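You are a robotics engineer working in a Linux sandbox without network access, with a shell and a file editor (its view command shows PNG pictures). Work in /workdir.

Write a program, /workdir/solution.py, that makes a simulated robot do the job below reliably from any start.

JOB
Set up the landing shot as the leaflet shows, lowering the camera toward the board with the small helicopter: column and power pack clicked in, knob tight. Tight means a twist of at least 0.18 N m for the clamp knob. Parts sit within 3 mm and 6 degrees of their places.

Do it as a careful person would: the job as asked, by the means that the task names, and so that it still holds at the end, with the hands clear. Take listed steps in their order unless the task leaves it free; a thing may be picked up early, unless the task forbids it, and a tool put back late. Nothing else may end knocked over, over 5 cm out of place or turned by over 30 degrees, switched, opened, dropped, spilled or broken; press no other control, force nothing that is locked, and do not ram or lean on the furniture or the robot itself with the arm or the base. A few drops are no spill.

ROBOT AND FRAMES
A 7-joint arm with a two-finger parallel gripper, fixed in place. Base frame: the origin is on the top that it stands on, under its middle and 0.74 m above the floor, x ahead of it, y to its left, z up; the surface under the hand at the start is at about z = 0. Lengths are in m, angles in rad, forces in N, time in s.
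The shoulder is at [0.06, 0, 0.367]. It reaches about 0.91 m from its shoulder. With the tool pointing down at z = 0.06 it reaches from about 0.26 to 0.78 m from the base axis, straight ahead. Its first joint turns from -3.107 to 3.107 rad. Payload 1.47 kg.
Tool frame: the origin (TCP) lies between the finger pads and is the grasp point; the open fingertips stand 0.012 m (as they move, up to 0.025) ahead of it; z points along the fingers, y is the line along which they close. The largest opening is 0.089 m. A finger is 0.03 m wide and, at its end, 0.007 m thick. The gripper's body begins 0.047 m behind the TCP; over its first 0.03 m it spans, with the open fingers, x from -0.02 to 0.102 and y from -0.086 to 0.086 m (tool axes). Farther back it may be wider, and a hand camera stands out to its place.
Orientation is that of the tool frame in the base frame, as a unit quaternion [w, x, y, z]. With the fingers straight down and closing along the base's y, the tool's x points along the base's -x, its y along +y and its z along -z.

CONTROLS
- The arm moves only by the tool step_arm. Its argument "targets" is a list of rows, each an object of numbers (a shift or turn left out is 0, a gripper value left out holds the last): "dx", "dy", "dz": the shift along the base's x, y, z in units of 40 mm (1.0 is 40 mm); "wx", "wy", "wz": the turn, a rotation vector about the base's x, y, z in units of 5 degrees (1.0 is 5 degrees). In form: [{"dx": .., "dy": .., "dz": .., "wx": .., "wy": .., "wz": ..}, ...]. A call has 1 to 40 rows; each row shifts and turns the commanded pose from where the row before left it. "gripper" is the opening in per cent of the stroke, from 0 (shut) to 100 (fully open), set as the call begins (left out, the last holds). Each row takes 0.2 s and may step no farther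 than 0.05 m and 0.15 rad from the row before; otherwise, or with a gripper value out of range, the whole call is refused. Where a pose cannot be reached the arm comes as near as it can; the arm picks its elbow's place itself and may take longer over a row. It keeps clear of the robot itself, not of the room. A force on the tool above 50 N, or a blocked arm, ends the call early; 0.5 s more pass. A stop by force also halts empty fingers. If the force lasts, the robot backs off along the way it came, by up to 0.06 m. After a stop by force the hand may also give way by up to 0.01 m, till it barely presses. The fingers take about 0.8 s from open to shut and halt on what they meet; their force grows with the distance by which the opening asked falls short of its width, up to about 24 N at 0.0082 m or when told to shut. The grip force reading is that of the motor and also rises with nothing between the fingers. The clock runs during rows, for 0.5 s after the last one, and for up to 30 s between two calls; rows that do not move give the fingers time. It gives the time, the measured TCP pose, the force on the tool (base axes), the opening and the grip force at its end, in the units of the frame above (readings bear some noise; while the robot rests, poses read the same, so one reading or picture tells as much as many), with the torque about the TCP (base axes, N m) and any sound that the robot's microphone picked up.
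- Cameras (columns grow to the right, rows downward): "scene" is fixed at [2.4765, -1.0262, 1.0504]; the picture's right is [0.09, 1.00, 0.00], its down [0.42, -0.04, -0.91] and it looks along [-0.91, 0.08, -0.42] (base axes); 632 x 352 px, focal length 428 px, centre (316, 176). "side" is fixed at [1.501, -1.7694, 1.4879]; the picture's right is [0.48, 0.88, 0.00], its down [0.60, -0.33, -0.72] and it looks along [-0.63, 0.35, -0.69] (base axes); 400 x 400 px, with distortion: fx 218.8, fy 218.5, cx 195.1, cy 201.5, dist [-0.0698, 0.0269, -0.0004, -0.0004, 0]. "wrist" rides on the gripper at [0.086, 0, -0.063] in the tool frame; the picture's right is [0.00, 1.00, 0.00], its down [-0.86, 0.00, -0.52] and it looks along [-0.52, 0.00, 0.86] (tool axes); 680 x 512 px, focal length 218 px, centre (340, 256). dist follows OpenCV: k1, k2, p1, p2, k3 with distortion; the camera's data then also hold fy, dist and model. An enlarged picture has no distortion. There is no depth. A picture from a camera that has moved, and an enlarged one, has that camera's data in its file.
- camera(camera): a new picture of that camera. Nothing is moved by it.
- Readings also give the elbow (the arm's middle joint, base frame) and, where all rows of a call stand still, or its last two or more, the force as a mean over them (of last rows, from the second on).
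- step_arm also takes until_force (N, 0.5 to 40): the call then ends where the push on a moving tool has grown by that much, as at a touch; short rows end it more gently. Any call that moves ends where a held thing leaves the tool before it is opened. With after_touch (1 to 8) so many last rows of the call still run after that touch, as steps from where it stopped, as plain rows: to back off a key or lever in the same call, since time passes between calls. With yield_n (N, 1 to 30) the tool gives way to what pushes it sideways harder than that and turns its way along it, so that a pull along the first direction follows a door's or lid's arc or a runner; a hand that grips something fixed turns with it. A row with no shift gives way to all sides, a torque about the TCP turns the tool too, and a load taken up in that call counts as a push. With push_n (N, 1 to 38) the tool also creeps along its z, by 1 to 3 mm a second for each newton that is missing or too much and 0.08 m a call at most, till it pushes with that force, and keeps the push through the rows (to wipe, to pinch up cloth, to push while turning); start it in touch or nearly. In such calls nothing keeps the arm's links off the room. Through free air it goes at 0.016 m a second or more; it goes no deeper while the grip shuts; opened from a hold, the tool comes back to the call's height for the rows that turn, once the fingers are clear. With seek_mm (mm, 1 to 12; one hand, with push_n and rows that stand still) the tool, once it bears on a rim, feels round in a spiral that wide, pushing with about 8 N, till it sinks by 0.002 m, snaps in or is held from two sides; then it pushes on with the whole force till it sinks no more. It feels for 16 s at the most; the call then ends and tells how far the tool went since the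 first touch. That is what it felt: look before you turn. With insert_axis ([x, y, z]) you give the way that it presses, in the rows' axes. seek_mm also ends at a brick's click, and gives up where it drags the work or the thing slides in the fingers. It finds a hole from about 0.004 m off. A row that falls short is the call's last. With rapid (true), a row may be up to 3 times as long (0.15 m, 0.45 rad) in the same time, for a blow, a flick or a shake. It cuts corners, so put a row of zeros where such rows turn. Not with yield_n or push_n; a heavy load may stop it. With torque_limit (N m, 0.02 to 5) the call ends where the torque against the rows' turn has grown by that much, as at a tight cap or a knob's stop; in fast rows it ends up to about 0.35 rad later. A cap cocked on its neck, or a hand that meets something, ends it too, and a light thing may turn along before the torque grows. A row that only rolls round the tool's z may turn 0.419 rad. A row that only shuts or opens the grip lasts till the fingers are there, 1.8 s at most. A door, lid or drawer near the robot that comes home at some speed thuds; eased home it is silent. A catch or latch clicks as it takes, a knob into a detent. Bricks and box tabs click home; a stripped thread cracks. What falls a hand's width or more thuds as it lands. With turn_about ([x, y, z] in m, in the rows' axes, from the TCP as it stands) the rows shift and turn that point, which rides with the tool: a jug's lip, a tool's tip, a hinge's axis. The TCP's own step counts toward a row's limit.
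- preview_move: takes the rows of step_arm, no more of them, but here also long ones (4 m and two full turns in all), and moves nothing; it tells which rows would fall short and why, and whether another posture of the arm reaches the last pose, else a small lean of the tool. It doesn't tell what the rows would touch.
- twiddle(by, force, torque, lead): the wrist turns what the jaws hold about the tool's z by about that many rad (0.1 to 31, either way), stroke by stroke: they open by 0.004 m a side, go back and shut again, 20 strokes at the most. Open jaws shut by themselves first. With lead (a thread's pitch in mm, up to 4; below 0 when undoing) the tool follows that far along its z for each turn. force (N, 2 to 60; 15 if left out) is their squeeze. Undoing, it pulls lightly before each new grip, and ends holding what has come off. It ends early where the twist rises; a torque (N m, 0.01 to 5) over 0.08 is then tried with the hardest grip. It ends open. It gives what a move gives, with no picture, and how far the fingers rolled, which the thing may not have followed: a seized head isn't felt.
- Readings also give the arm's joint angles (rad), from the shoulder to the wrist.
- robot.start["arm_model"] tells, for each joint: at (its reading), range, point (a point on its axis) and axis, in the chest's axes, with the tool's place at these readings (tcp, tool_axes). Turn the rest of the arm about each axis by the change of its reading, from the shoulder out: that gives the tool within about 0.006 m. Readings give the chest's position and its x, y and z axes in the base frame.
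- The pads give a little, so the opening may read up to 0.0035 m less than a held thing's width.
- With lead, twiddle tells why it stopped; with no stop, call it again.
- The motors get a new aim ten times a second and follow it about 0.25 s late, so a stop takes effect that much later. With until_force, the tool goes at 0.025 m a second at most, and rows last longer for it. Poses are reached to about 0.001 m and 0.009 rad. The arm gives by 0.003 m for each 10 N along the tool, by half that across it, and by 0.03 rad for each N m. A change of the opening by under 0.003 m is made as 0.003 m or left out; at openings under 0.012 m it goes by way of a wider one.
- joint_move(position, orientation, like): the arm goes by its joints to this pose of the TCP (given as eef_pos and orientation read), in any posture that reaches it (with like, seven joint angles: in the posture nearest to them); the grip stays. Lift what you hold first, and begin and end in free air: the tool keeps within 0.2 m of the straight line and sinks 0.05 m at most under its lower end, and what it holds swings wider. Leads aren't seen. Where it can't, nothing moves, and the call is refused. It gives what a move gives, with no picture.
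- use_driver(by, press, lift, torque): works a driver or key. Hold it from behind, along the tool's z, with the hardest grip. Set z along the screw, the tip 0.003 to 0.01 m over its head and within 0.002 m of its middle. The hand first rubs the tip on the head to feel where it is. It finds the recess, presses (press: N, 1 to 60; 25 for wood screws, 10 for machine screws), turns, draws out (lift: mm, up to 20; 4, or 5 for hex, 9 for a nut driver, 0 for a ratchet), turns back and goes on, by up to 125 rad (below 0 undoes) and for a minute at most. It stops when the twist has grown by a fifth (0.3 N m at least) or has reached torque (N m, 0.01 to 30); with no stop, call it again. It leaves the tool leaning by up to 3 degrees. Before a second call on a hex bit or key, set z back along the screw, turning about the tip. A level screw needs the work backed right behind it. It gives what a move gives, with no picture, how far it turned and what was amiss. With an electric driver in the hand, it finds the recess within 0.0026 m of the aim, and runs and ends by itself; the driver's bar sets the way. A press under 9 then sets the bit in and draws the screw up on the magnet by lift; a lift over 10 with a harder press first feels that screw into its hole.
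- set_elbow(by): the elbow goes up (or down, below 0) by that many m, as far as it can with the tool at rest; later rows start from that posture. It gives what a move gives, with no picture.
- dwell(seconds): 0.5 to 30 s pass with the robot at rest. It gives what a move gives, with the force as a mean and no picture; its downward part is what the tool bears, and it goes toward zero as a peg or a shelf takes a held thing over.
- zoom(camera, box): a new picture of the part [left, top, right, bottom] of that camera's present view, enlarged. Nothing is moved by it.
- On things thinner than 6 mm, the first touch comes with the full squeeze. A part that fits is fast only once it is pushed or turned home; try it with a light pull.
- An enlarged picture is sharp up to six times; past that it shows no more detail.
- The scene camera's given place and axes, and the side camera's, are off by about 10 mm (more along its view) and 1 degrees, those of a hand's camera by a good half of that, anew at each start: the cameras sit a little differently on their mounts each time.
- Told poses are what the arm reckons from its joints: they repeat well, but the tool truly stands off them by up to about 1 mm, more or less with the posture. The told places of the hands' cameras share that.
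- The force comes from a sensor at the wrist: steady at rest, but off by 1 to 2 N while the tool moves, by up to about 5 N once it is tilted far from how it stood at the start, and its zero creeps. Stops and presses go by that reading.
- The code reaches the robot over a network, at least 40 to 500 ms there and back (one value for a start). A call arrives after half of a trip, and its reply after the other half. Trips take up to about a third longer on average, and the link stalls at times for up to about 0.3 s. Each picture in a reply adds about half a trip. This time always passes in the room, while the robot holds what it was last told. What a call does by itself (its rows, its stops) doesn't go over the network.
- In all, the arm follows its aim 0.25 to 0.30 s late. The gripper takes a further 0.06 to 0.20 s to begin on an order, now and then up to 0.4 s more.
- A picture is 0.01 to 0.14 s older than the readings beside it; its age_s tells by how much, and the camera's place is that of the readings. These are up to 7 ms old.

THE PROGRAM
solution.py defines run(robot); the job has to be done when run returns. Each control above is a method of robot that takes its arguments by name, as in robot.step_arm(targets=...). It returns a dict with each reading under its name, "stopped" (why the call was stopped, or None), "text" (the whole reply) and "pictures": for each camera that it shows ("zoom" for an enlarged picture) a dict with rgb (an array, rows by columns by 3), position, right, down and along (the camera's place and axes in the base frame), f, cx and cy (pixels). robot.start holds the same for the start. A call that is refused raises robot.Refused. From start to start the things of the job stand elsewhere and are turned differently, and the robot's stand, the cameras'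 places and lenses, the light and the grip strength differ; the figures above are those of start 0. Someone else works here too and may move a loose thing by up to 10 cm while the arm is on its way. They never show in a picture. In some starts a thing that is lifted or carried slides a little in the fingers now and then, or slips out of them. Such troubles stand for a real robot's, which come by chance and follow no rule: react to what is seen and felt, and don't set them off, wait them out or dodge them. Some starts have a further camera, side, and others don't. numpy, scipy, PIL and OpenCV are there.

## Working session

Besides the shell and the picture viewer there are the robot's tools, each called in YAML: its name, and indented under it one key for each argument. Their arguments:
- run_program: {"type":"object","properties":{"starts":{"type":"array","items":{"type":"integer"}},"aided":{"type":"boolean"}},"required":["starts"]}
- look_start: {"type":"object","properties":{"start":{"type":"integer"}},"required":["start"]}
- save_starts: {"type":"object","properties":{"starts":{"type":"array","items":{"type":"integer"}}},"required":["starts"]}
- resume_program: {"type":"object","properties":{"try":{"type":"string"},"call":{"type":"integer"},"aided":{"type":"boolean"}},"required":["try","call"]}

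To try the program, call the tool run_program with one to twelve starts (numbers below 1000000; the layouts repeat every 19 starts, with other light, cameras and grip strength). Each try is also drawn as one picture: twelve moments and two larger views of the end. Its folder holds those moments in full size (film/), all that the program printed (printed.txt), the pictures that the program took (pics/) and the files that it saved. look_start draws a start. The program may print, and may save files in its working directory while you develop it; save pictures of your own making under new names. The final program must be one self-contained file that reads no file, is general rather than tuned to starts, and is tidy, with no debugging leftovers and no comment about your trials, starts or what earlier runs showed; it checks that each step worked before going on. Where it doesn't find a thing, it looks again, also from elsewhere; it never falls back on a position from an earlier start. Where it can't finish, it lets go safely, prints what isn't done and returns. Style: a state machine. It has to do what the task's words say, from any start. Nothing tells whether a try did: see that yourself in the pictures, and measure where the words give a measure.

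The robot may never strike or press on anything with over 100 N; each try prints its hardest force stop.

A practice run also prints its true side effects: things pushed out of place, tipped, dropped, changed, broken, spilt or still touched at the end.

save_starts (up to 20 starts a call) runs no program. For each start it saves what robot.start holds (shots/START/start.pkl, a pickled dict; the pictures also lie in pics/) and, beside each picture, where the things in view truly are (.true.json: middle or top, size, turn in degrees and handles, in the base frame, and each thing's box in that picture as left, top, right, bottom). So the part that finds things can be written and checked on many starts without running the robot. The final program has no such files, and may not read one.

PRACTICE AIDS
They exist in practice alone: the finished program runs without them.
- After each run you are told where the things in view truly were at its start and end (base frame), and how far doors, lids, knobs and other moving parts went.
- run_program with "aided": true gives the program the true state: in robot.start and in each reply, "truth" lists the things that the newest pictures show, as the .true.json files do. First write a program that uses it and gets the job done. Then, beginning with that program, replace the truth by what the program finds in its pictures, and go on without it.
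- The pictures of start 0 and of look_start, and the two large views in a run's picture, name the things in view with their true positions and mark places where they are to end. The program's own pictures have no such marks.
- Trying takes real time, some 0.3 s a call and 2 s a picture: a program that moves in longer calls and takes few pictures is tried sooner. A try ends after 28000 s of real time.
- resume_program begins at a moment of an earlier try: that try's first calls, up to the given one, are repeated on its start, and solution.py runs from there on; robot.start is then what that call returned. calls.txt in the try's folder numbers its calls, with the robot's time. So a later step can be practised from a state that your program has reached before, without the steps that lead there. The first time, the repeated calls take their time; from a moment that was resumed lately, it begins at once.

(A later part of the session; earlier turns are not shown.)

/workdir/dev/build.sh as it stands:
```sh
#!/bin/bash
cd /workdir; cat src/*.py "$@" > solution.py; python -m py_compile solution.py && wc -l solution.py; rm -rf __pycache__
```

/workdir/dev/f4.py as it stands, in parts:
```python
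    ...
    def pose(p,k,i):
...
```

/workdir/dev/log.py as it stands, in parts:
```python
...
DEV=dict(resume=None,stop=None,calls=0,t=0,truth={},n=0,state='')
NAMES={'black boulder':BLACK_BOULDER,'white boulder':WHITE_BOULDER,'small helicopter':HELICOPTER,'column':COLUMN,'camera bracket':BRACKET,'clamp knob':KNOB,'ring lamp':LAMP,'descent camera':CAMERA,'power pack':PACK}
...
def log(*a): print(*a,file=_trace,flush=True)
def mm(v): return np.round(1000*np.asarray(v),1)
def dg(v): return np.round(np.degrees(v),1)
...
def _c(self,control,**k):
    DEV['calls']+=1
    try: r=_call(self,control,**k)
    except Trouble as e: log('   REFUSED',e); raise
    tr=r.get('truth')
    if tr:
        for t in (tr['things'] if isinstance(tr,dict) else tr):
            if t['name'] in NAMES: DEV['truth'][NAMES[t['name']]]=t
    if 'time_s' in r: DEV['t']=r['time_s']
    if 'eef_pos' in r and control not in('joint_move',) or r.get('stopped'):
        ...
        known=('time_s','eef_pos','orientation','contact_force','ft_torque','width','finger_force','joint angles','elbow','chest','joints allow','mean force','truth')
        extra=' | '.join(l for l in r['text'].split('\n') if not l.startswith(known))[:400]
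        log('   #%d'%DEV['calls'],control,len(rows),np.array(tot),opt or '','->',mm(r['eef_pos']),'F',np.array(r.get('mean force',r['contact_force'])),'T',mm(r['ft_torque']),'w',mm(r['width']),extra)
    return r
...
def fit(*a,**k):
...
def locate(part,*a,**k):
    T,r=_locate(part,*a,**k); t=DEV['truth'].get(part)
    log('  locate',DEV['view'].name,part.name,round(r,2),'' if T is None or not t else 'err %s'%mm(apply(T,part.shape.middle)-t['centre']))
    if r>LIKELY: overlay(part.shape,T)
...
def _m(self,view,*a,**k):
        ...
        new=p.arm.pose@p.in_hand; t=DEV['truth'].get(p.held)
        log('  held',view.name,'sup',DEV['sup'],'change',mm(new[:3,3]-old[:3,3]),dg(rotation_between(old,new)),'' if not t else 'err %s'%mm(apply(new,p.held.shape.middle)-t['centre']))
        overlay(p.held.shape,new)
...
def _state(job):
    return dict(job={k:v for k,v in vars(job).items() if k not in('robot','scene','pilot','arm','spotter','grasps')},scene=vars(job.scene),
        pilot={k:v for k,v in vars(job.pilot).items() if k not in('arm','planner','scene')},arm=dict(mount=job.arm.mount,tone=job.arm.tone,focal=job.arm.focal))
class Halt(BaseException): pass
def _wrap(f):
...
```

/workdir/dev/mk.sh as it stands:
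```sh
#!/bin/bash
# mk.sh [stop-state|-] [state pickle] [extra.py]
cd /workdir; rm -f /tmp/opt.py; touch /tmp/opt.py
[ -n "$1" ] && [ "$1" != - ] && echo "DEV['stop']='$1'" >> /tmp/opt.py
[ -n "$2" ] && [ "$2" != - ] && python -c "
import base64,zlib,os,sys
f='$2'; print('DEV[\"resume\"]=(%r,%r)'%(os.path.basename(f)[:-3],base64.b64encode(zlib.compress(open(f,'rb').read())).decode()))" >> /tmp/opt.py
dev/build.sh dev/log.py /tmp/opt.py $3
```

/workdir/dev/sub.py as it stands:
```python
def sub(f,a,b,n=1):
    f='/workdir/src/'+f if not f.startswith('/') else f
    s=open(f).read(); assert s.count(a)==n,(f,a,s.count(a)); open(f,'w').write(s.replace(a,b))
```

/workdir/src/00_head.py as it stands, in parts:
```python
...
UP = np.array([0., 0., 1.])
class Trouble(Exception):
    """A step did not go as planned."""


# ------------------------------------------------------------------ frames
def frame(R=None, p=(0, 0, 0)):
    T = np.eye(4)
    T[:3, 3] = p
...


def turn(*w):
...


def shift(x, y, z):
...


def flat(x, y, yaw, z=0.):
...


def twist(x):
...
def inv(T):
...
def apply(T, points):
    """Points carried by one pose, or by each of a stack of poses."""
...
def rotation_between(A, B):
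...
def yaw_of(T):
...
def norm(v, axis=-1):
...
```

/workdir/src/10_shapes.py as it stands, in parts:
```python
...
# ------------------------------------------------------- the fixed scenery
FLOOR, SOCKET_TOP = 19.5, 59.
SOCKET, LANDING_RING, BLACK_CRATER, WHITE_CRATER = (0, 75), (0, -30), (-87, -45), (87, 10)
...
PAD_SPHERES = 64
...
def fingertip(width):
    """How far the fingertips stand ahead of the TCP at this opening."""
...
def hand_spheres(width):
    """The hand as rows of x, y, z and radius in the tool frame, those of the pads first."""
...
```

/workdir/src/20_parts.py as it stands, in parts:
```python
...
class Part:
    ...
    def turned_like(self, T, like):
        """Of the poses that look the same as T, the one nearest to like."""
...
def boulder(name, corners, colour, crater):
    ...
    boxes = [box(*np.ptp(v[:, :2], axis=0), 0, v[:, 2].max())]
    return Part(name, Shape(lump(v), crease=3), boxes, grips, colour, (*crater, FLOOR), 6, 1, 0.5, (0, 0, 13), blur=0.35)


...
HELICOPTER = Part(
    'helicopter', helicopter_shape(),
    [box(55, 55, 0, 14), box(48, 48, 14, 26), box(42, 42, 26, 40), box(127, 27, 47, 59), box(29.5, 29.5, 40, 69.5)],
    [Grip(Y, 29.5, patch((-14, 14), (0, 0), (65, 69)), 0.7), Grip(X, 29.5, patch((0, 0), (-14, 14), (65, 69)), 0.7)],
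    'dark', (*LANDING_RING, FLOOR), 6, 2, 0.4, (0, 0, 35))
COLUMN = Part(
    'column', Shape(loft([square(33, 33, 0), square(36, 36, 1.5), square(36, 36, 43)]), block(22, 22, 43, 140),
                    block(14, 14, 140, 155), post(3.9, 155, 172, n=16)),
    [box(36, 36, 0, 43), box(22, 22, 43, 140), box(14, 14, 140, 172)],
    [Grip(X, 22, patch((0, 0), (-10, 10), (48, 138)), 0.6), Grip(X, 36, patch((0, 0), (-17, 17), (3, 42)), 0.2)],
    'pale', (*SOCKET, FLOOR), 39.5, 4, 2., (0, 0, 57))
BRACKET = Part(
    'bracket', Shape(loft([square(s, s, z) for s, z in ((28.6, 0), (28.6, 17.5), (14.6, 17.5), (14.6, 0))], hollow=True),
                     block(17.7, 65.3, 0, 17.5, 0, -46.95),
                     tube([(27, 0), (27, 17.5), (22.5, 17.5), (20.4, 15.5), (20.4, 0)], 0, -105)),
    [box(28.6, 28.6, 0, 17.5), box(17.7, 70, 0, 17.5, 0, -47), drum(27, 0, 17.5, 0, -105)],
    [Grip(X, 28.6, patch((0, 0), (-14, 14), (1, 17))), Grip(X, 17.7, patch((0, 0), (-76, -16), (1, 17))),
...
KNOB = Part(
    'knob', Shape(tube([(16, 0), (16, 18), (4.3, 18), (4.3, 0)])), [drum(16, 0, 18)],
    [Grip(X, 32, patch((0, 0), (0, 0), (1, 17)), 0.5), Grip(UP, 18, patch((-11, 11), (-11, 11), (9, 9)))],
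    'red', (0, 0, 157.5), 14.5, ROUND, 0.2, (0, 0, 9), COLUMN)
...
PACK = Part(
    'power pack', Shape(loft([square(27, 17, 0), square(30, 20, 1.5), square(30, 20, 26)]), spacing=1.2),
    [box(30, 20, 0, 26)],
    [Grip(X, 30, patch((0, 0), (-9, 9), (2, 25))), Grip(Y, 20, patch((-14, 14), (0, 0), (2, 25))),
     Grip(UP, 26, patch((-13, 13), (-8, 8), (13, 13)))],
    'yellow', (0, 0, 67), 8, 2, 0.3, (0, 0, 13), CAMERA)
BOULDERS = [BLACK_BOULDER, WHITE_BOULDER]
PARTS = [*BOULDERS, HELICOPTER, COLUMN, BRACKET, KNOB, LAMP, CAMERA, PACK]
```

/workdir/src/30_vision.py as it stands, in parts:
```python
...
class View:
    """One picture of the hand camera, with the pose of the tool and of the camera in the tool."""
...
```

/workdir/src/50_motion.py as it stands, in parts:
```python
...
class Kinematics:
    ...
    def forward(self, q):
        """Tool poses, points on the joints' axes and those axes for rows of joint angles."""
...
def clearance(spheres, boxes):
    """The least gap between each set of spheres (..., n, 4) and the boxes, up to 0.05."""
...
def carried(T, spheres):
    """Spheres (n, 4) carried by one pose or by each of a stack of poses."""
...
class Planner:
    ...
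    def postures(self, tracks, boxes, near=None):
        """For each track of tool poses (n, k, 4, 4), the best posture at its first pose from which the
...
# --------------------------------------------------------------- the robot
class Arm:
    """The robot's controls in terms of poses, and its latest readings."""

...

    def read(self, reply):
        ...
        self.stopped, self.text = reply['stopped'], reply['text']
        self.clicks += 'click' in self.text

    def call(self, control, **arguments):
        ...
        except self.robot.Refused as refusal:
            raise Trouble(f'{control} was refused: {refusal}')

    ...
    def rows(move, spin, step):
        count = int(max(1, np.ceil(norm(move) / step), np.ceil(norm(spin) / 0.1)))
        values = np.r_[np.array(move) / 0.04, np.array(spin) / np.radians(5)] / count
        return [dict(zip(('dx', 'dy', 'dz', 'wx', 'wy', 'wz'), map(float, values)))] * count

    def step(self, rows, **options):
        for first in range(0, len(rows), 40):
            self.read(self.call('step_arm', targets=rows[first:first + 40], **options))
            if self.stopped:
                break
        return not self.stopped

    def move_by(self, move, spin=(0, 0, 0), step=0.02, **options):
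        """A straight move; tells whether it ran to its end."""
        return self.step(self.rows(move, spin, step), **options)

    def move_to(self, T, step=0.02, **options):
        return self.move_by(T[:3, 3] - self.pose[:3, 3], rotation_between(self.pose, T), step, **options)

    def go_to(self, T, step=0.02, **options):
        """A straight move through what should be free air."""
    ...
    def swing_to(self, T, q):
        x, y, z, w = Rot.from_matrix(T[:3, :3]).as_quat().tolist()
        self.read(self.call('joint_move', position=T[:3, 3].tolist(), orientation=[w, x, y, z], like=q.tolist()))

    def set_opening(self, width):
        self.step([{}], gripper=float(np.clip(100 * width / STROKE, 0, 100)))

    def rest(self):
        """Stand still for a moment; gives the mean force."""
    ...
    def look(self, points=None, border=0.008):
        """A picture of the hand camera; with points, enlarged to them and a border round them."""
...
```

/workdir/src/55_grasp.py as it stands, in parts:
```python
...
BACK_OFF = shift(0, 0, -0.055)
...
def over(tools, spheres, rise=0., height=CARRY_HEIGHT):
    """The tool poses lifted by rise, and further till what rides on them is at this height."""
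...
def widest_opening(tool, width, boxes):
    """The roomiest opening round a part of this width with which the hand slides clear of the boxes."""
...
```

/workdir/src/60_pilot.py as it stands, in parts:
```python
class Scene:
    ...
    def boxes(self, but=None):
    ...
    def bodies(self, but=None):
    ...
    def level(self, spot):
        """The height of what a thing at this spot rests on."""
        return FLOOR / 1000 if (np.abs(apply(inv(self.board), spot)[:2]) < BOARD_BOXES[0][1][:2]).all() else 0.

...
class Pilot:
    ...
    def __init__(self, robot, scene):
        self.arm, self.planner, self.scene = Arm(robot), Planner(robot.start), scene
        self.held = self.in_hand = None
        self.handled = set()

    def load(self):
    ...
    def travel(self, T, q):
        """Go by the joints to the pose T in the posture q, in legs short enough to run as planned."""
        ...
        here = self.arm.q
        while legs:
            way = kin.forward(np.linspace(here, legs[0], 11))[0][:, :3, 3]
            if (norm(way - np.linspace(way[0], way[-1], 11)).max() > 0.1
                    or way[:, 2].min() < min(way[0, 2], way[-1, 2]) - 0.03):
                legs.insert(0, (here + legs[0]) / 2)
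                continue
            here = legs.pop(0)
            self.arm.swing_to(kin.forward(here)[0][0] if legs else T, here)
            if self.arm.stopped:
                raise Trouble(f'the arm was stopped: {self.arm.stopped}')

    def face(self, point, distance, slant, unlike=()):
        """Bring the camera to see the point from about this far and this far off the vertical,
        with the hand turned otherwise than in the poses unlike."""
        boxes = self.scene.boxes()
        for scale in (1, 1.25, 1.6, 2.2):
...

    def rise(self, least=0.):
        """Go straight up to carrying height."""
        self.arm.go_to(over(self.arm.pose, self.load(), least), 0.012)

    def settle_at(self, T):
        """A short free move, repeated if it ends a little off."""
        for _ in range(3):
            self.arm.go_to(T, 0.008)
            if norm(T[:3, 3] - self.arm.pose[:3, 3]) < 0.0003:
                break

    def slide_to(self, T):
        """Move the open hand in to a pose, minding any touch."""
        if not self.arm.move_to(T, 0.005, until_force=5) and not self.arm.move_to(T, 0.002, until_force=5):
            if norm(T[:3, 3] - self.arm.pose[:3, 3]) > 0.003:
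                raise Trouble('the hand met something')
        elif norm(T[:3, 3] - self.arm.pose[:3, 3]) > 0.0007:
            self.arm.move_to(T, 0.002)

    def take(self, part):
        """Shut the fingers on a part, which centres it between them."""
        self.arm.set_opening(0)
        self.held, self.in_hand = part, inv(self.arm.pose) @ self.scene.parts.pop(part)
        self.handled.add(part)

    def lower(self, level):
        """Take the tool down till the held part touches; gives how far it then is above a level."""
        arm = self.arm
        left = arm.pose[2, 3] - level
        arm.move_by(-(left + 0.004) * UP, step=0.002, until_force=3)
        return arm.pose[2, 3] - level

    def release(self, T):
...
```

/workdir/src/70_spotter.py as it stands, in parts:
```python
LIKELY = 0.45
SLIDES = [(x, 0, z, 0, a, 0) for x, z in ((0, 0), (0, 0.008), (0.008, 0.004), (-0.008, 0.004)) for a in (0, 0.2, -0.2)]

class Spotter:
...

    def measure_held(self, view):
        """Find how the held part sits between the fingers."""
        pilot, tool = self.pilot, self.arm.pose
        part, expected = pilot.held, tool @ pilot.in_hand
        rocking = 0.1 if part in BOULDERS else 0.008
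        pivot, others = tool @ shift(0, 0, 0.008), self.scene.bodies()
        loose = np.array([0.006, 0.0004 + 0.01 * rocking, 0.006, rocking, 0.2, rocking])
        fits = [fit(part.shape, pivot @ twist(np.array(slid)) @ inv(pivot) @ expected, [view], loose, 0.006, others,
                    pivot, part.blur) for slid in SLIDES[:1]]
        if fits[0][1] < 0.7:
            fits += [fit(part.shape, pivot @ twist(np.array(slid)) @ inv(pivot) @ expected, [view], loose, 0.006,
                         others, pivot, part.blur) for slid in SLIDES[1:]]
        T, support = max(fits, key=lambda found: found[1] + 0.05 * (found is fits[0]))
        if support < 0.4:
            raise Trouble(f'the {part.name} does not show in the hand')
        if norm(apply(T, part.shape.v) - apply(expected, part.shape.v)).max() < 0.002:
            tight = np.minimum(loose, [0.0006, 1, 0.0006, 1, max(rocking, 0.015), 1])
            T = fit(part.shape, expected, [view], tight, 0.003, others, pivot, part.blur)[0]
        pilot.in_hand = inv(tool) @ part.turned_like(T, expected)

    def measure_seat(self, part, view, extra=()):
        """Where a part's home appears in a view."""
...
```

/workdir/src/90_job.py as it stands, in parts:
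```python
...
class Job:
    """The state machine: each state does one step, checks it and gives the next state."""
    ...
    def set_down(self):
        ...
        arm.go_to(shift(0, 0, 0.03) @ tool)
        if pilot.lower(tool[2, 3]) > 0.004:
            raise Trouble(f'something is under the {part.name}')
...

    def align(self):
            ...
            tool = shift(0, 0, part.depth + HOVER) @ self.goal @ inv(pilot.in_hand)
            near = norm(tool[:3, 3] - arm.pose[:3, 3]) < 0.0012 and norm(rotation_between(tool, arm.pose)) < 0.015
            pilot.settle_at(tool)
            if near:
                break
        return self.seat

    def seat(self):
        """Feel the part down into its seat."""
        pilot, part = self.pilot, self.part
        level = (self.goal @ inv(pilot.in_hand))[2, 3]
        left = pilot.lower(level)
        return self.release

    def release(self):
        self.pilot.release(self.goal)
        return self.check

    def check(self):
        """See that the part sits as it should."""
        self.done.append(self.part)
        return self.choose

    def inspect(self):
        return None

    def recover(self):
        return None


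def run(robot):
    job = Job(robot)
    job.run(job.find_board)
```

```bash
cd /workdir && python - <<'E'
exec(open('/workdir/dev/sub.py').read())
s=open('src/20_parts.py').read()
s=s.replace("(*crater, FLOOR)","(*crater, GROUND)").replace("(*LANDING_RING, FLOOR), 6, 2, 0.4","(*LANDING_RING, GROUND), 7, 2, 0.8").replace("(*SOCKET, FLOOR), 39.5, 4, 2.","(*SOCKET, GROUND), 41, 4, 3.2").replace("6, 1, 0.5, (0, 0, 13)","7, 1, 0.8, (0, 0, 13)")
open('src/20_parts.py','w').write(s)
sub('10_shapes.py',"FLOOR, SOCKET_TOP = 19.5, 59.","GROUND, FLOOR, SOCKET_TOP = 18., 19.5, 59.")
sub('60_pilot.py',"return FLOOR / 1000 if","return GROUND / 1000 if")
sub('50_motion.py',"self.clicks += 'click' in self.text\n","self.clicks += 'snap' in str(reply.get('heard'))\n        self.aim = self.pose\n")
sub('50_motion.py','''        """A straight move; tells whether it ran to its end."""
        return self.step(self.rows(move, spin, step), **options)

    def move_to(self, T, step=0.02, **options):
        return self.move_by(T[:3, 3] - self.pose[:3, 3], rotation_between(self.pose, T), step, **options)
''','''        """A straight move; tells whether it ran to its end."""
        return self.step(self.rows(move, spin, step), **options)

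    def move_to(self, T, step=0.02, **options):
        return self.move_by(T[:3, 3] - self.aim[:3, 3], rotation_between(self.aim, T), step, **options)
''')
sub('50_motion.py','''        for first in range(0, len(rows), 40):
            self.read(self.call('step_arm', targets=rows[first:first + 40], **options))
            if self.stopped:
                break
        return not self.stopped
''','''        """Run rows, and keep track of the commanded pose, about which the tool's own scatters."""
        for first in range(0, len(rows), 40):
            aim, some = self.aim, rows[first:first + 40]
            self.read(self.call('step_arm', targets=some, **options))
            if self.stopped:
                return False
            total = np.array([sum(row.get(key, 0) for row in some) for key in ROW_KEYS]) * ROW_UNITS
            aim = frame(turn(*total[3:]) @ aim[:3, :3], aim[:3, 3] + total[:3])
            miss = np.r_[self.pose[:3, 3] - aim[:3, 3], rotation_between(aim, self.pose)]
            if norm(miss[:3]) < 0.005 and 'push_n' not in options:
                miss *= 0.25 * total.any()
                self.aim = frame(turn(*miss[3:]) @ aim[:3, :3], aim[:3, 3] + miss[:3])
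        return True
''')
sub('50_motion.py','''        values = np.r_[np.array(move) / 0.04, np.array(spin) / np.radians(5)] / count
        return [dict(zip(('dx', 'dy', 'dz', 'wx', 'wy', 'wz'), map(float, values)))] * count
''','''        return [dict(zip(ROW_KEYS, (np.r_[move, spin] / ROW_UNITS / count).tolist()))] * count
''')
sub('50_motion.py','''class Arm:
''','''ROW_KEYS, ROW_UNITS = ('dx', 'dy', 'dz', 'wx', 'wy', 'wz'), np.repeat([0.04, np.radians(5)], 3)


class Arm:
''')
sub('50_motion.py',"orientation=[w, x, y, z], like=q.tolist()))\n","orientation=[w, x, y, z], like=q.tolist()))\n        if self.stopped:\n            raise Trouble(f'the arm was stopped: {self.stopped}')\n        self.aim = T\n")
sub('60_pilot.py','''            if self.arm.stopped:
                raise Trouble(f'the arm was stopped: {self.arm.stopped}')
''','')
s=open('src/60_pilot.py').read()
s=s[:s.index("    def rise(self")]+'''    def rise(self, least=0.):
        """Go straight up to carrying height."""
        top = over(self.arm.aim, self.load(), least)
        if top[2, 3] > self.arm.aim[2, 3] + 0.002:
            self.arm.go_to(top, 0.012)

    def slide_to(self, T):
        """Move the open hand in to a pose, minding any touch."""
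        if not self.arm.move_to(T, 0.005, until_force=5) and not self.arm.move_to(T, 0.002, until_force=5):
            if norm(T[:3, 3] - self.arm.pose[:3, 3]) > 0.003:
                raise Trouble('the hand met something')

    def take(self, part):
        self.arm.set_opening(0)
        self.held, self.in_hand = part, inv(self.arm.pose) @ self.scene.parts.pop(part)
        self.anchor, self.support = self.in_hand, 0.
        self.handled.add(part)

    def lower(self, level, force):
        """Take the tool down toward a level till it meets this force; gives how far above the level it stays."""
        arm = self.arm
        arm.move_by(-(arm.aim[2, 3] - level + 0.005) * UP, step=0.002, until_force=force)
        return arm.pose[2, 3] - level

    def release(self, T):
        """Let go of the held part at the pose T, slide back from it and rise."""
        arm, part = self.arm, self.held
        arm.set_opening(widest_opening(arm.pose, arm.width + 0.0015, self.scene.boxes()))
        self.scene.parts[part], self.held = T, None
        arm.go_to(arm.aim @ BACK_OFF, 0.008)
        self.rise()
'''
s=s.replace("self.held = self.in_hand = None\n        self.handled = set()","self.held = self.in_hand = self.anchor = self.support = None\n        self.handled = set()")
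open('src/60_pilot.py','w').write(s)
s=open('src/70_spotter.py').read()
a=s.index("    def measure_held"); b=s.index("    def measure_seat")
s=s[:a]+'''    def measure_held(self, view):
        """Find how the held part sits between the fingers: near where it was gripped, unless it has slid."""
        pilot, tool = self.pilot, self.arm.pose
        part, gripped, pivot = pilot.held, tool @ pilot.anchor, tool @ shift(0, 0, 0.008)
        firm, loose = HOLDS[part in BOULDERS]

        def fitted(guess, sigma):
            return fit(part.shape, guess, [view], sigma, 0.005, self.scene.bodies(), pivot, part.blur)

        T, support = fitted(gripped, firm)
        slides = SLIDES if support < max(0.55, pilot.support - 0.06) else SLIDES[:1]
        slid, better = max((fitted(pivot @ twist(np.array(slide)) @ inv(pivot) @ gripped, loose) for slide in slides),
                           key=lambda found: found[1])
        if better > support + 0.04:
            T, support, pilot.anchor = slid, better, inv(tool) @ part.turned_like(slid, gripped)
        if support < 0.4:
            raise Trouble(f'the {part.name} does not show in the hand')
        pilot.in_hand, pilot.support = inv(tool) @ part.turned_like(T, gripped), support

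'''+s[b:]
s=s.replace("SLIDES = [","HOLDS = np.array([[(0.0007, 0.0004, 0.0007, 0.006, 0.015, 0.006), (0.006, 0.0004, 0.006, 0.01, 0.2, 0.01)],\n                  [(0.001, 0.001, 0.0005, 0.015, 0.015, 0.08), (0.006, 0.002, 0.006, 0.1, 0.2, 0.1)]])\nSLIDES = [")
open('src/70_spotter.py','w').write(s)
s=open('src/90_job.py').read()
s=s.replace("pilot.settle_at(tool)\n            if near:\n                break","arm.go_to(tool, 0.008)\n            if near:\n                break")
s=s.replace("near = norm(tool[:3, 3] - arm.pose[:3, 3]) < 0.0012 and norm(rotation_between(tool, arm.pose)) < 0.015","near = norm(tool[:3, 3] - arm.aim[:3, 3]) < 0.002 and norm(rotation_between(tool, arm.aim)) < 0.03")
s=s.replace("pilot.lower(tool[2, 3]) >","pilot.lower(tool[2, 3], 3) >")
a=s.index("    def seat(self)"); b=s.index("    def release(self)")
s=s[:a]+'''    def seat(self):
        """Feel the part down into its seat."""
        arm, pilot, part = self.arm, self.pilot, self.part
        level = (self.goal @ inv(pilot.in_hand))[2, 3]
        fitted = part not in (*BOULDERS, HELICOPTER)
        left = pilot.lower(level, 5 if fitted else 3)
        log('  left',mm(left))
        if part is KNOB:
            return self.tighten
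        if fitted and left > 0.002:
            arm.step([{}] * 3, push_n=8, seek_mm=3, insert_axis=[0, 0, -1])
            left = arm.pose[2, 3] - level
            log('  left',mm(left))
        if left > 0.003:
            raise Trouble(f'the {part.name} does not go down')
        return self.release

    def tighten(self):
        return None

    def press(self):
        """Press the part home with the shut fingertips till it snaps in."""
        arm, pilot, part, scene = self.arm, self.pilot, self.part, self.scene
        top = apply(scene.parts[part], (0, 0, part.shape.v[:, 2].max()))
        tools = np.array([frame(scene.parts[part][:3, :3] @ turn(0, 0, yaw) @ turn(0, np.pi, 0), top + fingertip(0) * UP)
                          for yaw in np.arange(8) * np.pi / 4])
        q, cost = self.grasps[part].postures(tools, scene.boxes(), 0, near=arm.q)
        gap = clearance(carried(tools, hand_spheres(0)[PAD_SPHERES:]), scene.boxes(part))
        cost += np.where(gap > 0.004, 2 * np.maximum(0, 1 - gap / 0.03), np.inf)
        best, clicks = cost.argmin(), arm.clicks
        if np.isinf(cost[best]):
            raise Trouble(f'the top of the {part.name} is out of reach')
        pilot.travel(tools[best] @ BACK_OFF, q[best])
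        arm.set_opening(0)
        arm.go_to(shift(0, 0, 0.012) @ tools[best])
        left = pilot.lower(tools[best][2, 3], 4)
        log('  left',mm(left))
        for force in (8, 11, 14, 17, 20, 23, 26, 29, 32, 36):
            if arm.clicks == clicks:
                arm.step([{}] * 8, push_n=force)
        arm.go_to(tools[best] @ BACK_OFF, 0.008)
        if arm.clicks == clicks:
            raise Trouble(f'the {part.name} did not snap in')
        return self.check

'''+s[b:]
s=s.replace("        self.pilot.release(self.goal)\n        return self.check","        self.pilot.release(self.goal)\n        return self.press if self.part in (COLUMN, PACK) else self.check")
open('src/90_job.py','w').write(s)
sub('/workdir/dev/log.py',"'err %s'%mm(apply(T,part.shape.middle)-t['centre']))","'err %s %s'%(mm(apply(T,part.shape.middle)-t['centre']),dg(yaw_of(flat(0,0,-np.radians(t['yaw']))@T)) if t['tilt']<5 else ''))")
sub('/workdir/dev/log.py',"'err %s'%mm(apply(new,p.held.shape.middle)-t['centre']))","'err %s %s'%(mm(apply(new,p.held.shape.middle)-t['centre']),dg(yaw_of(flat(0,0,-np.radians(t['yaw']))@new)) if t['tilt']<5 else ''))")
sub('/workdir/dev/log.py',"'sup',DEV['sup'],'change',mm(new","'sup',DEV['sup'][0],max(DEV['sup']),len(DEV['sup']),'change',mm(new")
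sub('/workdir/dev/log.py',"if not l.startswith(known))[:400]","if not l.startswith(known))[:400].replace('the force on the tool changed by as much as was asked; the commanded pose now lies on the row\\'s line, as far along as the tool got','touch')")
E
dev/mk.sh tighten
```

```text
1755 solution.py
```

run_program:
  starts: [1]
  aided: true

```text
start 1: the program crashed; ended at 60 s after 46 calls; force stops 0; side effects: ls black is still touched; picture: runs/016_start1/film.png
truly, at the start (base frame, m): black boulder middle [0.238, 0.651, 0.015], turned -82.0 degrees; white boulder middle [0.068, 0.678, 0.015], turned -50.0 degrees; small helicopter middle [0.314, 0.625, 0.035], turned 100.0 degrees; camera bracket middle [0.365, 0.145, 0.009], turned -6.0 degrees; ring lamp middle [0.271, 0.205, 0.017], turned -102.0 degrees; descent camera middle [0.089, 0.302, 0.038], turned -51.0 degrees; column middle [0.098, 0.536, 0.015], turned 54.0 degrees; power pack middle [0.477, 0.21, 0.01], turned -63.0 degrees; camera rig leaflet middle [0.542, 0.511, 0.133], turned -97.0 degrees
truly, at the end (base frame, m): black boulder middle [0.237, 0.651, 0.102], turned -82.0 degrees; white boulder middle [0.068, 0.678, 0.015], turned -50.0 degrees; small helicopter middle [0.314, 0.625, 0.035], turned 100.0 degrees; camera bracket middle [0.365, 0.145, 0.009], turned -6.0 degrees; ring lamp middle [0.271, 0.205, 0.017], turned -102.0 degrees; descent camera middle [0.089, 0.302, 0.038], turned -51.0 degrees; column middle [0.098, 0.536, 0.015], turned 54.0 degrees; clamp knob middle [0.235, 0.031, 0.009], turned -118.0 degrees; power pack middle [0.477, 0.21, 0.01], turned -63.0 degrees; camera rig leaflet middle [0.542, 0.511, 0.133], turned -97.0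 degrees
Traceback (most recent call last):
  File "solution.py", line 1708, in _m
    try: r=_mh(self,view,*a,**k)
           ~~~^^^^^^^^^^^^^^^^^^
  File "solution.py", line 1362, in measure_held
    firm, loose = HOLDS[part in BOULDERS]
    ^^^^^^^^^^^
ValueError: not enough values to unpack (expected 2, got 1)

During handling of the above exception, another exception occurred:

Traceback (most recent call last):
  File "solution.py", line 1751, in run
    try: job.run(state)
         ~~~~~~~^^^^^^^
  File "solution.py", line 1411, in run
    state = state()
  File "solution.py", line 1739, in g
    try: return f(job)
                ~^^^^^
  File "solution.py", line 1547, in carry
    self.spotter.measure_held(self.arm.look(apply(self.arm.pose @ pilot.in_hand, part.shape.v)))
    ~~~~~~~~~~~~~~~~~~~~~~~~~^^^^^^^^^^^^^^^^^^^^^^^^^^^^^^^^^^^^^^^^^^^^^^^^^^^^^^^^^^^^^^^^^^^
  File "solution.py", line 1711, in _m
    log('  held',view.name,'sup',DEV['sup'][0],max(DEV['sup']),len(DEV['sup']),'change',mm(new[:3,3]-old[:3,3]),dg(rotation_between(old,new)),'' if not t else 'err %s %s'%(mm(apply(new,p.held.shape.middle)-t['centre']),dg(yaw_of(flat(0,0,-np.radians(t['yaw']))@new)) if t['tilt']<5 else ''))
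                                 ~~~~~~~~~~^^^
IndexError: list index out of range
```

```bash
cd /workdir && cat > dev/tr.sh <<'E'
#!/bin/bash
# tr.sh run [from-pattern] [v]
f=$(ls -d /workdir/runs/$1*/trace.txt | head -1)
if [ -n "$3" ]; then awk "/$2/,0" $f | cut -c1-230; else awk "/${2:-==}/,0" $f | awk '!/^   #/ || /stopped|heard|push_n|twiddle/' | grep -v -E "^== (choose|check|release|approach|pick|carry|align)|locate.*survey" | cut -c1-200; fi
E
chmod +x dev/tr.sh; dev/tr.sh 016
```

```text
== find_board_ t 0 call 0 cpu 4
== calibrate_ t 0 call 1 cpu 4
== find_leaflet_ t 28.5 call 16 cpu 7
== survey_ t 32.7 call 18 cpu 8
  locate v022_approach_black-boulder black boulder 0.78 err [-0.4 -0.9  0.7] 3.1
  locate v023_pick_black-boulder black boulder 0.78 err [-0.1 -1.2  0.7] 3.4
Traceback (most recent call last):
  File "solution.py", line 1708, in _m
    try: r=_mh(self,view,*a,**k)
           ~~~^^^^^^^^^^^^^^^^^^
  File "solution.py", line 1362, in measure_held
    firm, loose = HOLDS[part in BOULDERS]
    ^^^^^^^^^^^
ValueError: not enough values to unpack (expected 2, got 1)

During handling of the above exception, another exception occurred:

Traceback (most recent call last):
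  File "solution.py", line 1751, in run
    try: job.run(state)
         ~~~~~~~^^^^^^^
  File "solution.py", line 1411, in run
    state = state()
  File "solution.py", line 1739, in g
    try: return f(job)
                ~^^^^^
  File "solution.py", line 1547, in carry
    self.spotter.measure_held(self.arm.look(apply(self.arm.pose @ pilot.in_hand, part.shape.v)))
    ~~~~~~~~~~~~~~~~~~~~~~~~~^^^^^^^^^^^^^^^^^^^^^^^^^^^^^^^^^^^^^^^^^^^^^^^^^^^^^^^^^^^^^^^^^^^
  File "solution.py", line 1711, in _m
    log('  held',view.name,'sup',DEV['sup'][0],max(DEV['sup']),len(DEV['sup']),'change',mm(new[:3,3]-old[:3,3]),dg(rotation_between(old,new)),'' if not t else 'err %s %s'%(mm(apply(new,p.held.shape.mi
                                 ~~~~~~~~~~^^^
IndexError: list index out of range
```

```bash
cd /workdir && sed -i 's/HOLDS\[part in BOULDERS\]/HOLDS[int(part in BOULDERS)]/' src/70_spotter.py && ls runs/016*/s0*carry* && dev/mk.sh tighten runs/016_start1/s0*_carry_black-boulder.pk
```

```text
runs/016_start1/s045_carry_black-boulder.pk
1756 solution.py
```

resume_program:
  try: "016_start1"
  call: 45
  aided: true

```text
start 1: the program ran to its end; ended at 254 s after 129 calls; force stops 0; side effects: ls knob is still touched; picture: runs/017_start1/film.png
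truly, at the start (base frame, m): black boulder middle [0.238, 0.651, 0.015], turned -82.0 degrees; white boulder middle [0.068, 0.678, 0.015], turned -50.0 degrees; small helicopter middle [0.314, 0.625, 0.035], turned 100.0 degrees; camera bracket middle [0.365, 0.145, 0.009], turned -6.0 degrees; ring lamp middle [0.271, 0.205, 0.017], turned -102.0 degrees; descent camera middle [0.089, 0.302, 0.038], turned -51.0 degrees; column middle [0.098, 0.536, 0.015], turned 54.0 degrees; power pack middle [0.477, 0.21, 0.01], turned -63.0 degrees; camera rig leaflet middle [0.542, 0.511, 0.133], turned -97.0 degrees
truly, at the end (base frame, m): black boulder middle [0.25, 0.517, 0.033], turned -93.0 degrees; small helicopter middle [0.265, 0.43, 0.053], turned 90.0 degrees; camera bracket middle [0.37, 0.371, 0.164], turned 0.0 degrees; ring lamp middle [0.271, 0.205, 0.017], turned -102.0 degrees; descent camera middle [0.089, 0.302, 0.038], turned -51.0 degrees; column middle [0.37, 0.43, 0.104], turned -90.0 degrees; clamp knob middle [0.235, 0.031, 0.096], turned -118.0 degrees
carry: joint_move was refused: it found no way there; nothing moved
end t 253.1 calls 174 cpu 23 troubles 1
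```

```bash
cd /workdir && dev/tr.sh 017
```

```text
  held v001_carry_black-boulder sup 0.77 0.81 2 change [-0.3  0.5  0. ] [0.1 0.  0.3] err [ 0.3 -0.9  1.6] 3.7
  held v002_align_black-boulder sup 0.78 0.87 2 change [-0.4  1.1  1.1] [-0.4 -2.  -1.2] err [-1.2  0.4  2.2] 3.1
  seat v002_align_black-boulder sup [0.72] change [0.1 0.  0.1] -0.1
  held v003_align_black-boulder sup 0.83 0.83 2 change [ 0.1 -0.1  0. ] [ 0.  -0.  -0.1] err [-1.5  0.4  1.6] 2.8
  seat v003_align_black-boulder sup [0.64] change [ 0.3  0.  -0.1] -0.0
== seat_black-boulder t 67.8 call 51 cpu 4
   #52 step_arm 10 [  0.    0.  -19.9] {'until_force': 3} -> [251.9 515.8  54.5] F [0.3 0.3 0. ] T [20.  0.  0.] w 33.6 stopped in row 9: touch
  left 1.6
  locate v005_approach_white-boulder white boulder 0.76 err [-1.1  0.1  0.3] 1.4
  locate v006_pick_white-boulder white boulder 0.76 err [-0.8 -0.1  0.3] 1.0
  held v007_carry_white-boulder sup 0.73 0.77 2 change [-0.5 -0.  -0. ] [ 0.   0.2 -0.1] err [-1.2 -0.4  0.4] -0.1
  held v008_align_white-boulder sup 0.78 0.81 2 change [-0.1  0.3  0. ] [-0.1  0.1 -0.3] err [-0.6  0.8  0. ] -0.1
  seat v008_align_white-boulder sup [0.73] change [ 0.   0.3 -0.2] 0.0
  held v009_align_white-boulder sup 0.77 0.83 2 change [-0.7  1.5 -0.8] [1.1 1.2 0.1] err [-1.   2.3 -0.6] -0.0
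  seat v009_align_white-boulder sup [0.59] change [-0.1  0.   0.1] 0.1
== seat_white-boulder t 98.1 call 73 cpu 6
   #74 step_arm 11 [  0.    0.  -20.2] {'until_force': 3} -> [305.9 345.   50.5] F [-0.1  0.1 -0.6] T [-20.  10.   0.] w 42.0 stopped in row 11: touch
  left -0.8
  locate v011_approach_helicopter helicopter 0.74 err [ 0.2  0.5 -0.3] 0.5
  locate v012_pick_helicopter helicopter 0.74 err [ 0.1  0.3 -0.2] 0.5
  held v013_carry_helicopter sup 0.71 0.72 2 change [0.3 0.4 0.3] [0.3 0.1 0. ] err [-0.2  0.3  0.9] 0.5
  held v014_align_helicopter sup 0.69 0.69 2 change [ 0.  -0.2  0. ] [-0.  -0.1 -0.1] err [-0.3 -0.   0.7] 0.1
  seat v014_align_helicopter sup [0.79] change [-0.3  0.2 -0.3] -0.1
  held v015_align_helicopter sup 0.69 0.69 2 change [ 0.   0.1 -0.1] [-0.  0. -0.] err [-0.3  0.6  1.1] 0.2
  seat v015_align_helicopter sup [0.84] change [-0.   0.3  0.1] 0.1
== seat_helicopter t 127.7 call 97 cpu 9
   #98 step_arm 11 [  0.    0.  -20.1] {'until_force': 3} -> [265.2 431.6  98.4] F [-0.2  0.   0.3] T [ 10.  10. -10.] w 29.7 stopped in row 11: touch
  left 0.5
  locate v017_approach_column column 0.73 err [0.4 0.7 0.5] 
  locate v018_pick_column column 0.72 err [0.7 0.8 0.7] 
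  held v019_carry_column sup 0.62 0.62 2 change [-0.3 -0.6  0. ] [ 0.  -0.1 -0.1] err [0.1 0.9 1.8] 
  held v020_align_column sup 0.67 0.67 2 change [-0.   0.  -0.3] [-0.   0.   0.1] err [ 0.4 -1.1 -0.1] 89.5
  seat v020_align_column sup [0.84] change [ 0.4 -1.4 -0.7] -0.0
  held v021_align_column sup 0.66 0.67 2 change [-0. -0.  0.] [-0.  0.  0.] err [-0.7 -0.9  0.2] 90.0
  seat v021_align_column sup [0.82] change [-0.1 -1.1 -0.7] -0.1
== seat_column t 158.9 call 119 cpu 11
   #120 step_arm 27 [  0.    0.  -53.9] {'until_force': 5} -> [369.5 411.5 100.5] F [ 0.1  1.2 -0.2] T [-560.    0.  -50.] w 22.1 stopped in row 26: touch
  left 1.9
== press_column t 167.7 call 122 cpu 11
   #128 step_arm 9 [  0.    0.  -17.1] {'until_force': 4} -> [370.4 430.1 216. ] F [0.3 0.4 0.6] T [-70.  60. -10.] w 0.0 stopped in row 8: touch
  left 2.1
   #129 step_arm 8 [0 0 0] {'push_n': 8} -> [371.  430.9 215.7] F [-0.2 -0.   7.2] T [-20.  10. -10.] w 0.0 
   #130 step_arm 8 [0 0 0] {'push_n': 11} -> [371.5 431.2 215.6] F [-0.7 -1.  10.7] T [-90.  40. -10.] w 0.0 
   #131 step_arm 8 [0 0 0] {'push_n': 14} -> [371.9 431.1 215.4] F [-1.1 -2.4 13.6] T [-120.   60.    0.] w 0.0 
   #132 step_arm 8 [0 0 0] {'push_n': 17} -> [372.  431.3 215.4] F [-2.  -3.9 16.8] T [-110.   90.    0.] w 0.0 
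   #133 step_arm 8 [0 0 0] {'push_n': 20} -> [372.1 431.4 215.3] F [-3.1 -5.4 19.8] T [-160.  110.    0.] w 0.0 
   #134 step_arm 8 [0 0 0] {'push_n': 23} -> [371.7 431.9 214.5] F [-3.5 -5.  22.2] T [-230.  150.    0.] w 0.0 heard: snap
  locate v023_approach_bracket bracket 0.77 err [ 0.2 -0.6  0.8] -0.1
  locate v024_pick_bracket bracket 0.78 err [0.3 0.  1.2] -0.1
  held v025_carry_bracket sup 0.74 0.74 2 change [0.4 0.2 0. ] [0.1 0.  0. ] err [0.1 0.5 1.8] -0.1
  held v026_align_bracket sup 0.76 0.77 2 change [ 0.1 -0.2 -0.5] [-0.2 -0.  -0. ] err [ 0.5 -0.4  1.7] -0.2
  seat v026_align_bracket sup [0.78] change [0.1 0.2 0.2] -0.0
  held v027_align_bracket sup 0.76 0.76 2 change [-0.1  0.2  0.4] [0.1 0.  0.1] err [-0.3  0.3  1.2] -0.1
  seat v027_align_bracket sup [0.74] change [ 0.2 -0.1  0.3] -0.0
== seat_bracket t 218.9 call 155 cpu 15
   #156 step_arm 23 [  0.   0. -45.] {'until_force': 5} -> [370.  430.1 189.5] F [0.  0.2 0.1] T [ 10.  50. -10.] w 28.3 stopped in row 22: touch
  left 1.8
  locate v029_approach_knob knob 0.85 err [ 0.2 -0.   0. ] 69.1
  locate v030_pick_knob knob 0.83 err [-0.  -0.1  0.1] 70.4
  held v031_carry_knob sup 0.84 0.86 2 change [-0.3 -0.1 -0.1] [ 0.4 -0.4 -0. ] err [-1.  -1.5  0.3] 69.2
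   REFUSED joint_move was refused: it found no way there; nothing moved
  TROUBLE joint_move was refused: it found no way there; nothing moved
== recover_knob t 253.1 call 174 cpu 23
```

```bash
cd /workdir && tail -8 runs/017_start1/calls.txt; dev/tr.sh 017 "== pick_knob" v | tail -12; cat >> dev/lib.py <<'E'
class _U(pickle.Unpickler):
    def persistent_load(s,n): return next(p for p in PARTS if p.name==n)
def ldstate(f): return _U(open(glob.glob(f)[0],'rb')).load()
def ldv2(f):
    p=pickle.load(open(glob.glob(f)[0],'rb')); p['rgb']=cv2.imdecode(p['png'],1)
    v=View(p,p['tool'],p['mount'],p['width'],p['tone']); v.truth={NAMES[t['name']]:t for t in p['truth']}; v.name=os.path.basename(f)[:-4]; return v
E
python - <<'E'
exec(open('/workdir/dev/sub.py').read())
sub('/workdir/dev/log.py',"    except Trouble as e: log('   REFUSED',e); raise\n","    except Trouble as e: DEV['calls']-=1; log('   REFUSED',e,str(k)[:400],'from',self.q.tolist()); raise\n    if control=='joint_move': log('   #%d'%DEV['calls'],'swing',mm(r['eef_pos']),np.round(r['joint angles'],2).tolist(),'off',round(np.abs(np.array(r['joint angles'])-k['like']).max(),2))\n")
sub('/workdir/dev/log.py',"focal=job.arm.focal)","focal=job.arm.focal,q=job.arm.q,aim=job.arm.aim,pose=job.arm.pose,width=job.arm.width)")
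E
ls runs/017_start1/*.pk | tail -3; dev/mk.sh tighten runs/017_start1/s*_carry_knob.pk
```

```text
166 245.4 s step_arm
167 245.5 s zoom
168 245.7 s preview_move
169 246.6 s step_arm
170 249.6 s step_arm
171 250.9 s step_arm
172 253.1 s step_arm
173 253.2 s zoom
   #165 step_arm 1 [0 0 0] {'gripper': 60.811} -> [236.   30.8 110.2] F [ 0.4  0.6 -0. ] T [-60.  60. -10.] w 54.0 
   #166 step_arm 2 [ -1.2   0.1 -23. ]  -> [235.3  30.3  86.8] F [0.3 0.5 0. ] T [-60.  30.   0.] w 54.3 
  locate v030_pick_knob knob 0.83 err [-0.  -0.1  0.1] 70.4
   #169 step_arm 1 [-0.2  0.1  0.1]  -> [235.1  30.5  87.2] F [ 0.3  0.7 -0.1] T [-100.   30.    0.] w 54.3 
   #170 step_arm 12 [ -0.    0.1 -55.1] {'until_force': 5} -> [234.9  30.9  31.8] F [0.4 0.7 0.1] T [-90.  50.   0.] w 54.0 
   #171 step_arm 1 [0 0 0] {'gripper': 0.0} -> [234.9  31.   31.8] F [0.3 0.6 0.1] T [-80.  70. -10.] w 31.6 
   #172 step_arm 8 [ 0.   0.  86.9]  -> [234.3  30.8 119.1] F [ 0.4  0.4 -0.4] T [-50.  50. -10.] w 31.6 
== carry_knob t 253.1 call 172 cpu 22
  held v031_carry_knob sup 0.84 0.86 2 change [-0.3 -0.1 -0.1] [ 0.4 -0.4 -0. ] err [-1.  -1.5  0.3] 69.2
   REFUSED joint_move was refused: it found no way there; nothing moved
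  TROUBLE joint_move was refused: it found no way there; nothing moved
== recover_knob t 253.1 call 174 cpu 23
runs/017_start1/s164_pick_knob.pk
runs/017_start1/s172_carry_knob.pk
runs/017_start1/s174_recover_knob.pk
1757 solution.py
```

resume_program:
  try: "017_start1"
  call: 172
  aided: true

```text
start 1: the program ran to its end; ended at 257 s after 2 calls; force stops 0; side effects: ls knob is still touched; picture: runs/018_start1/film.png
truly, at the start (base frame, m): black boulder middle [0.238, 0.651, 0.015], turned -82.0 degrees; white boulder middle [0.068, 0.678, 0.015], turned -50.0 degrees; small helicopter middle [0.314, 0.625, 0.035], turned 100.0 degrees; camera bracket middle [0.365, 0.145, 0.009], turned -6.0 degrees; ring lamp middle [0.271, 0.205, 0.017], turned -102.0 degrees; descent camera middle [0.089, 0.302, 0.038], turned -51.0 degrees; column middle [0.098, 0.536, 0.015], turned 54.0 degrees; power pack middle [0.477, 0.21, 0.01], turned -63.0 degrees; camera rig leaflet middle [0.542, 0.511, 0.133], turned -97.0 degrees
truly, at the end (base frame, m): black boulder middle [0.25, 0.517, 0.033], turned -93.0 degrees; small helicopter middle [0.265, 0.43, 0.053], turned 90.0 degrees; camera bracket middle [0.37, 0.371, 0.164], turned 0.0 degrees; ring lamp middle [0.271, 0.205, 0.017], turned -102.0 degrees; descent camera middle [0.089, 0.302, 0.038], turned -51.0 degrees; column middle [0.37, 0.43, 0.104], turned -90.0 degrees; clamp knob middle [0.235, 0.031, 0.096], turned -118.0 degrees
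carry: joint_move was refused: it found no way there; nothing moved
end t 0 calls 173 cpu 4 troubles 1
```

```bash
cd /workdir && dev/tr.sh 018 "." v | cut -c1-600; grep REFUSED runs/018*/trace.txt
```

```text
== carry_knob t 0 call 172 cpu 4
  held v001_carry_knob sup 0.84 0.85 2 change [-0.3 -0.1 -0.1] [ 0.5 -0.4 -0. ] err [-0.7 -0.4  0.4] 69.2
   REFUSED joint_move was refused: it found no way there; nothing moved {'position': [0.5384644909239231, 0.20839702641027286, 0.2528664342307537], 'orientation': [-0.04591032492364087, 0.8983546697798834, -0.09309852987950765, 0.
  TROUBLE joint_move was refused: it found no way there; nothing moved
== recover_knob t 0 call 173 cpu 4
   REFUSED joint_move was refused: it found no way there; nothing moved {'position': [0.5384644909239231, 0.20839702641027286, 0.2528664342307537], 'orientation': [-0.04591032492364087, 0.8983546697798834, -0.09309852987950765, 0.4268299346160679], 'like': [0.9104215811546821, 0.06709072764747323, -0.47845156195792765, 2.374360259808964, -1.9447572450265538, 0.33161794674739364, 2.48001283948547]} from [0.908, 0.03, -0.757, 2.758, -3.082, -0.361, 2.517]
```

```bash
cd /workdir && cat > /tmp/x.py <<'E'
def carry(job):
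    arm=job.arm; kin=job.pilot.planner.kin
    log(kin.lo.tolist(),kin.hi.tolist())
    a=arm.q.copy(); b=np.array([0.9104215811546821, 0.06709072764747323, -0.47845156195792765, 2.374360259808964, -1.9447572450265538, 0.33161794674739364, 2.48001283948547])
    log(mm(kin.forward(np.linspace(a,b,6))[0][:,:3,3]))
    for f in (0.75,0.5,0.25,0.12,0.25,0.5,0.75,1):
        q=a+f*(b-a)
        try: arm.swing_to(kin.forward(q)[0][0],q); log('ok',f)
        except Trouble as e: log('no',f)
Job.carry=carry
E
dev/mk.sh tighten runs/017_start1/s172_carry_knob.pk /tmp/x.py
```

```text
1767 solution.py
```

resume_program:
  try: "017_start1"
  call: 172

```text
start 1: the program ran to its end; ended at 265 s after 8 calls; force stops 0; side effects: ls knob is still touched; picture: runs/019_start1/film.png
truly, at the start (base frame, m): black boulder middle [0.238, 0.651, 0.015], turned -82.0 degrees; white boulder middle [0.068, 0.678, 0.015], turned -50.0 degrees; small helicopter middle [0.314, 0.625, 0.035], turned 100.0 degrees; camera bracket middle [0.365, 0.145, 0.009], turned -6.0 degrees; ring lamp middle [0.271, 0.205, 0.017], turned -102.0 degrees; descent camera middle [0.089, 0.302, 0.038], turned -51.0 degrees; column middle [0.098, 0.536, 0.015], turned 54.0 degrees; power pack middle [0.477, 0.21, 0.01], turned -63.0 degrees; camera rig leaflet middle [0.542, 0.511, 0.133], turned -97.0 degrees
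truly, at the end (base frame, m): black boulder middle [0.25, 0.517, 0.033], turned -93.0 degrees; small helicopter middle [0.265, 0.43, 0.053], turned 90.0 degrees; camera bracket middle [0.37, 0.371, 0.164], turned 0.0 degrees; ring lamp middle [0.271, 0.205, 0.017], turned -102.0 degrees; descent camera middle [0.089, 0.302, 0.038], turned -51.0 degrees; column middle [0.37, 0.43, 0.104], turned -90.0 degrees; clamp knob middle [0.557, 0.208, 0.239], turned -167.0 degrees; power pack middle [0.477, 0.21, 0.01], turned -63.0 degrees; camera rig leaflet middle [0.542, 0.511, 0.133], turned -97.0 degrees
end t 264.5 calls 179 cpu 4 troubles 0
```

```bash
cd /workdir && grep -v REFUSED runs/019*/trace.txt
```

```text
[-3.05433, -2.02458, -3.05433, -0.05236, -3.05433, -1.65806, -3.05433] [3.05433, 2.05949, 3.05433, 3.15905, 3.05433, 3.10669, 3.05433]
[[234.7  31.  119.2]
 [304.8  82.7 124.1]
 [374.8 127.9 143.4]
 [439.7 164.4 174.3]
 [495.3 191.1 212.6]
 [538.5 208.4 252.9]]
no 0.75
   #173 swing [408.4 147.4 157.9] [0.85, 0.04, -0.56, 2.57, -2.5, -0.01, 2.48] off 0.06
ok 0.5
   #174 swing [322.1  94.5 127.6] [0.91, 0.04, -0.69, 2.66, -2.8, -0.19, 2.51] off 0.01
ok 0.25
   #175 swing [276.5  62.4 120.1] [0.91, 0.04, -0.72, 2.71, -2.95, -0.28, 2.52] off 0.01
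ok 0.12
   #176 swing [323.   94.9 127.5] [0.89, 0.04, -0.68, 2.66, -2.78, -0.19, 2.48] off 0.03
ok 0.25
   #177 swing [408.1 147.3 157.8] [0.94, 0.05, -0.65, 2.56, -2.54, -0.02, 2.53] off 0.03
ok 0.5
   #178 swing [482.3 185.2 203.1] [0.98, 0.06, -0.62, 2.47, -2.23, 0.16, 2.49] off 0.07
ok 0.75
   #179 swing [538.4 208.1 252.8] [1.01, 0.07, -0.58, 2.37, -1.94, 0.33, 2.48] off 0.1
ok 1
```

```bash
cd /workdir && python - <<'E'
exec(open('/workdir/dev/sub.py').read())
sub('00_head.py','''    """A step did not go as planned."""
''','''    """A step did not go as planned."""


class Refusal(Trouble):
    """The robot would not take a call, and has not moved."""
''')
sub('50_motion.py',"raise Trouble(f'{control} was refused: {refusal}')","raise Refusal(str(refusal))")
s=open('src/60_pilot.py').read()
a=s.index("        while legs:"); b=s.index("    def face(")
s=s[:a]+'''        while legs:
            way = kin.forward(np.linspace(here, legs[0], 11))[0]
            path = way[:, :3, 3]
            if (norm(path - np.linspace(path[0], path[-1], 11)).max() < 0.1
                    and path[:, 2].min() > min(path[0, 2], path[-1, 2]) - 0.03):
                try:
                    self.arm.swing_to(way[-1] if len(legs) > 1 else T, legs[0])
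                    here = legs.pop(0)
                    continue
                except Refusal:
                    if np.abs(legs[0] - here).max() < 0.1:
                        raise
            legs.insert(0, (here + legs[0]) / 2)

'''+s[b:]
open('src/60_pilot.py','w').write(s)
E
cat > /tmp/x.py <<'E'
def tighten(job):
    arm=job.arm
    arm.rest(); arm.look(apply(job.goal,KNOB.shape.v),0.02)
    for k in range(4):
        arm.read(arm.call('twiddle',by=6,force=15,torque=0.25,lead=1.25))
        arm.look(apply(job.goal,KNOB.shape.v),0.02); log(DEV['truth'][KNOB],DEV['truth'][BRACKET]['centre'],DEV['t'])
    log(arm.text)
Job.tighten=_wrap(tighten)
E
dev/mk.sh - runs/017_start1/s172_carry_knob.pk /tmp/x.py
```

```text
1773 solution.py
```

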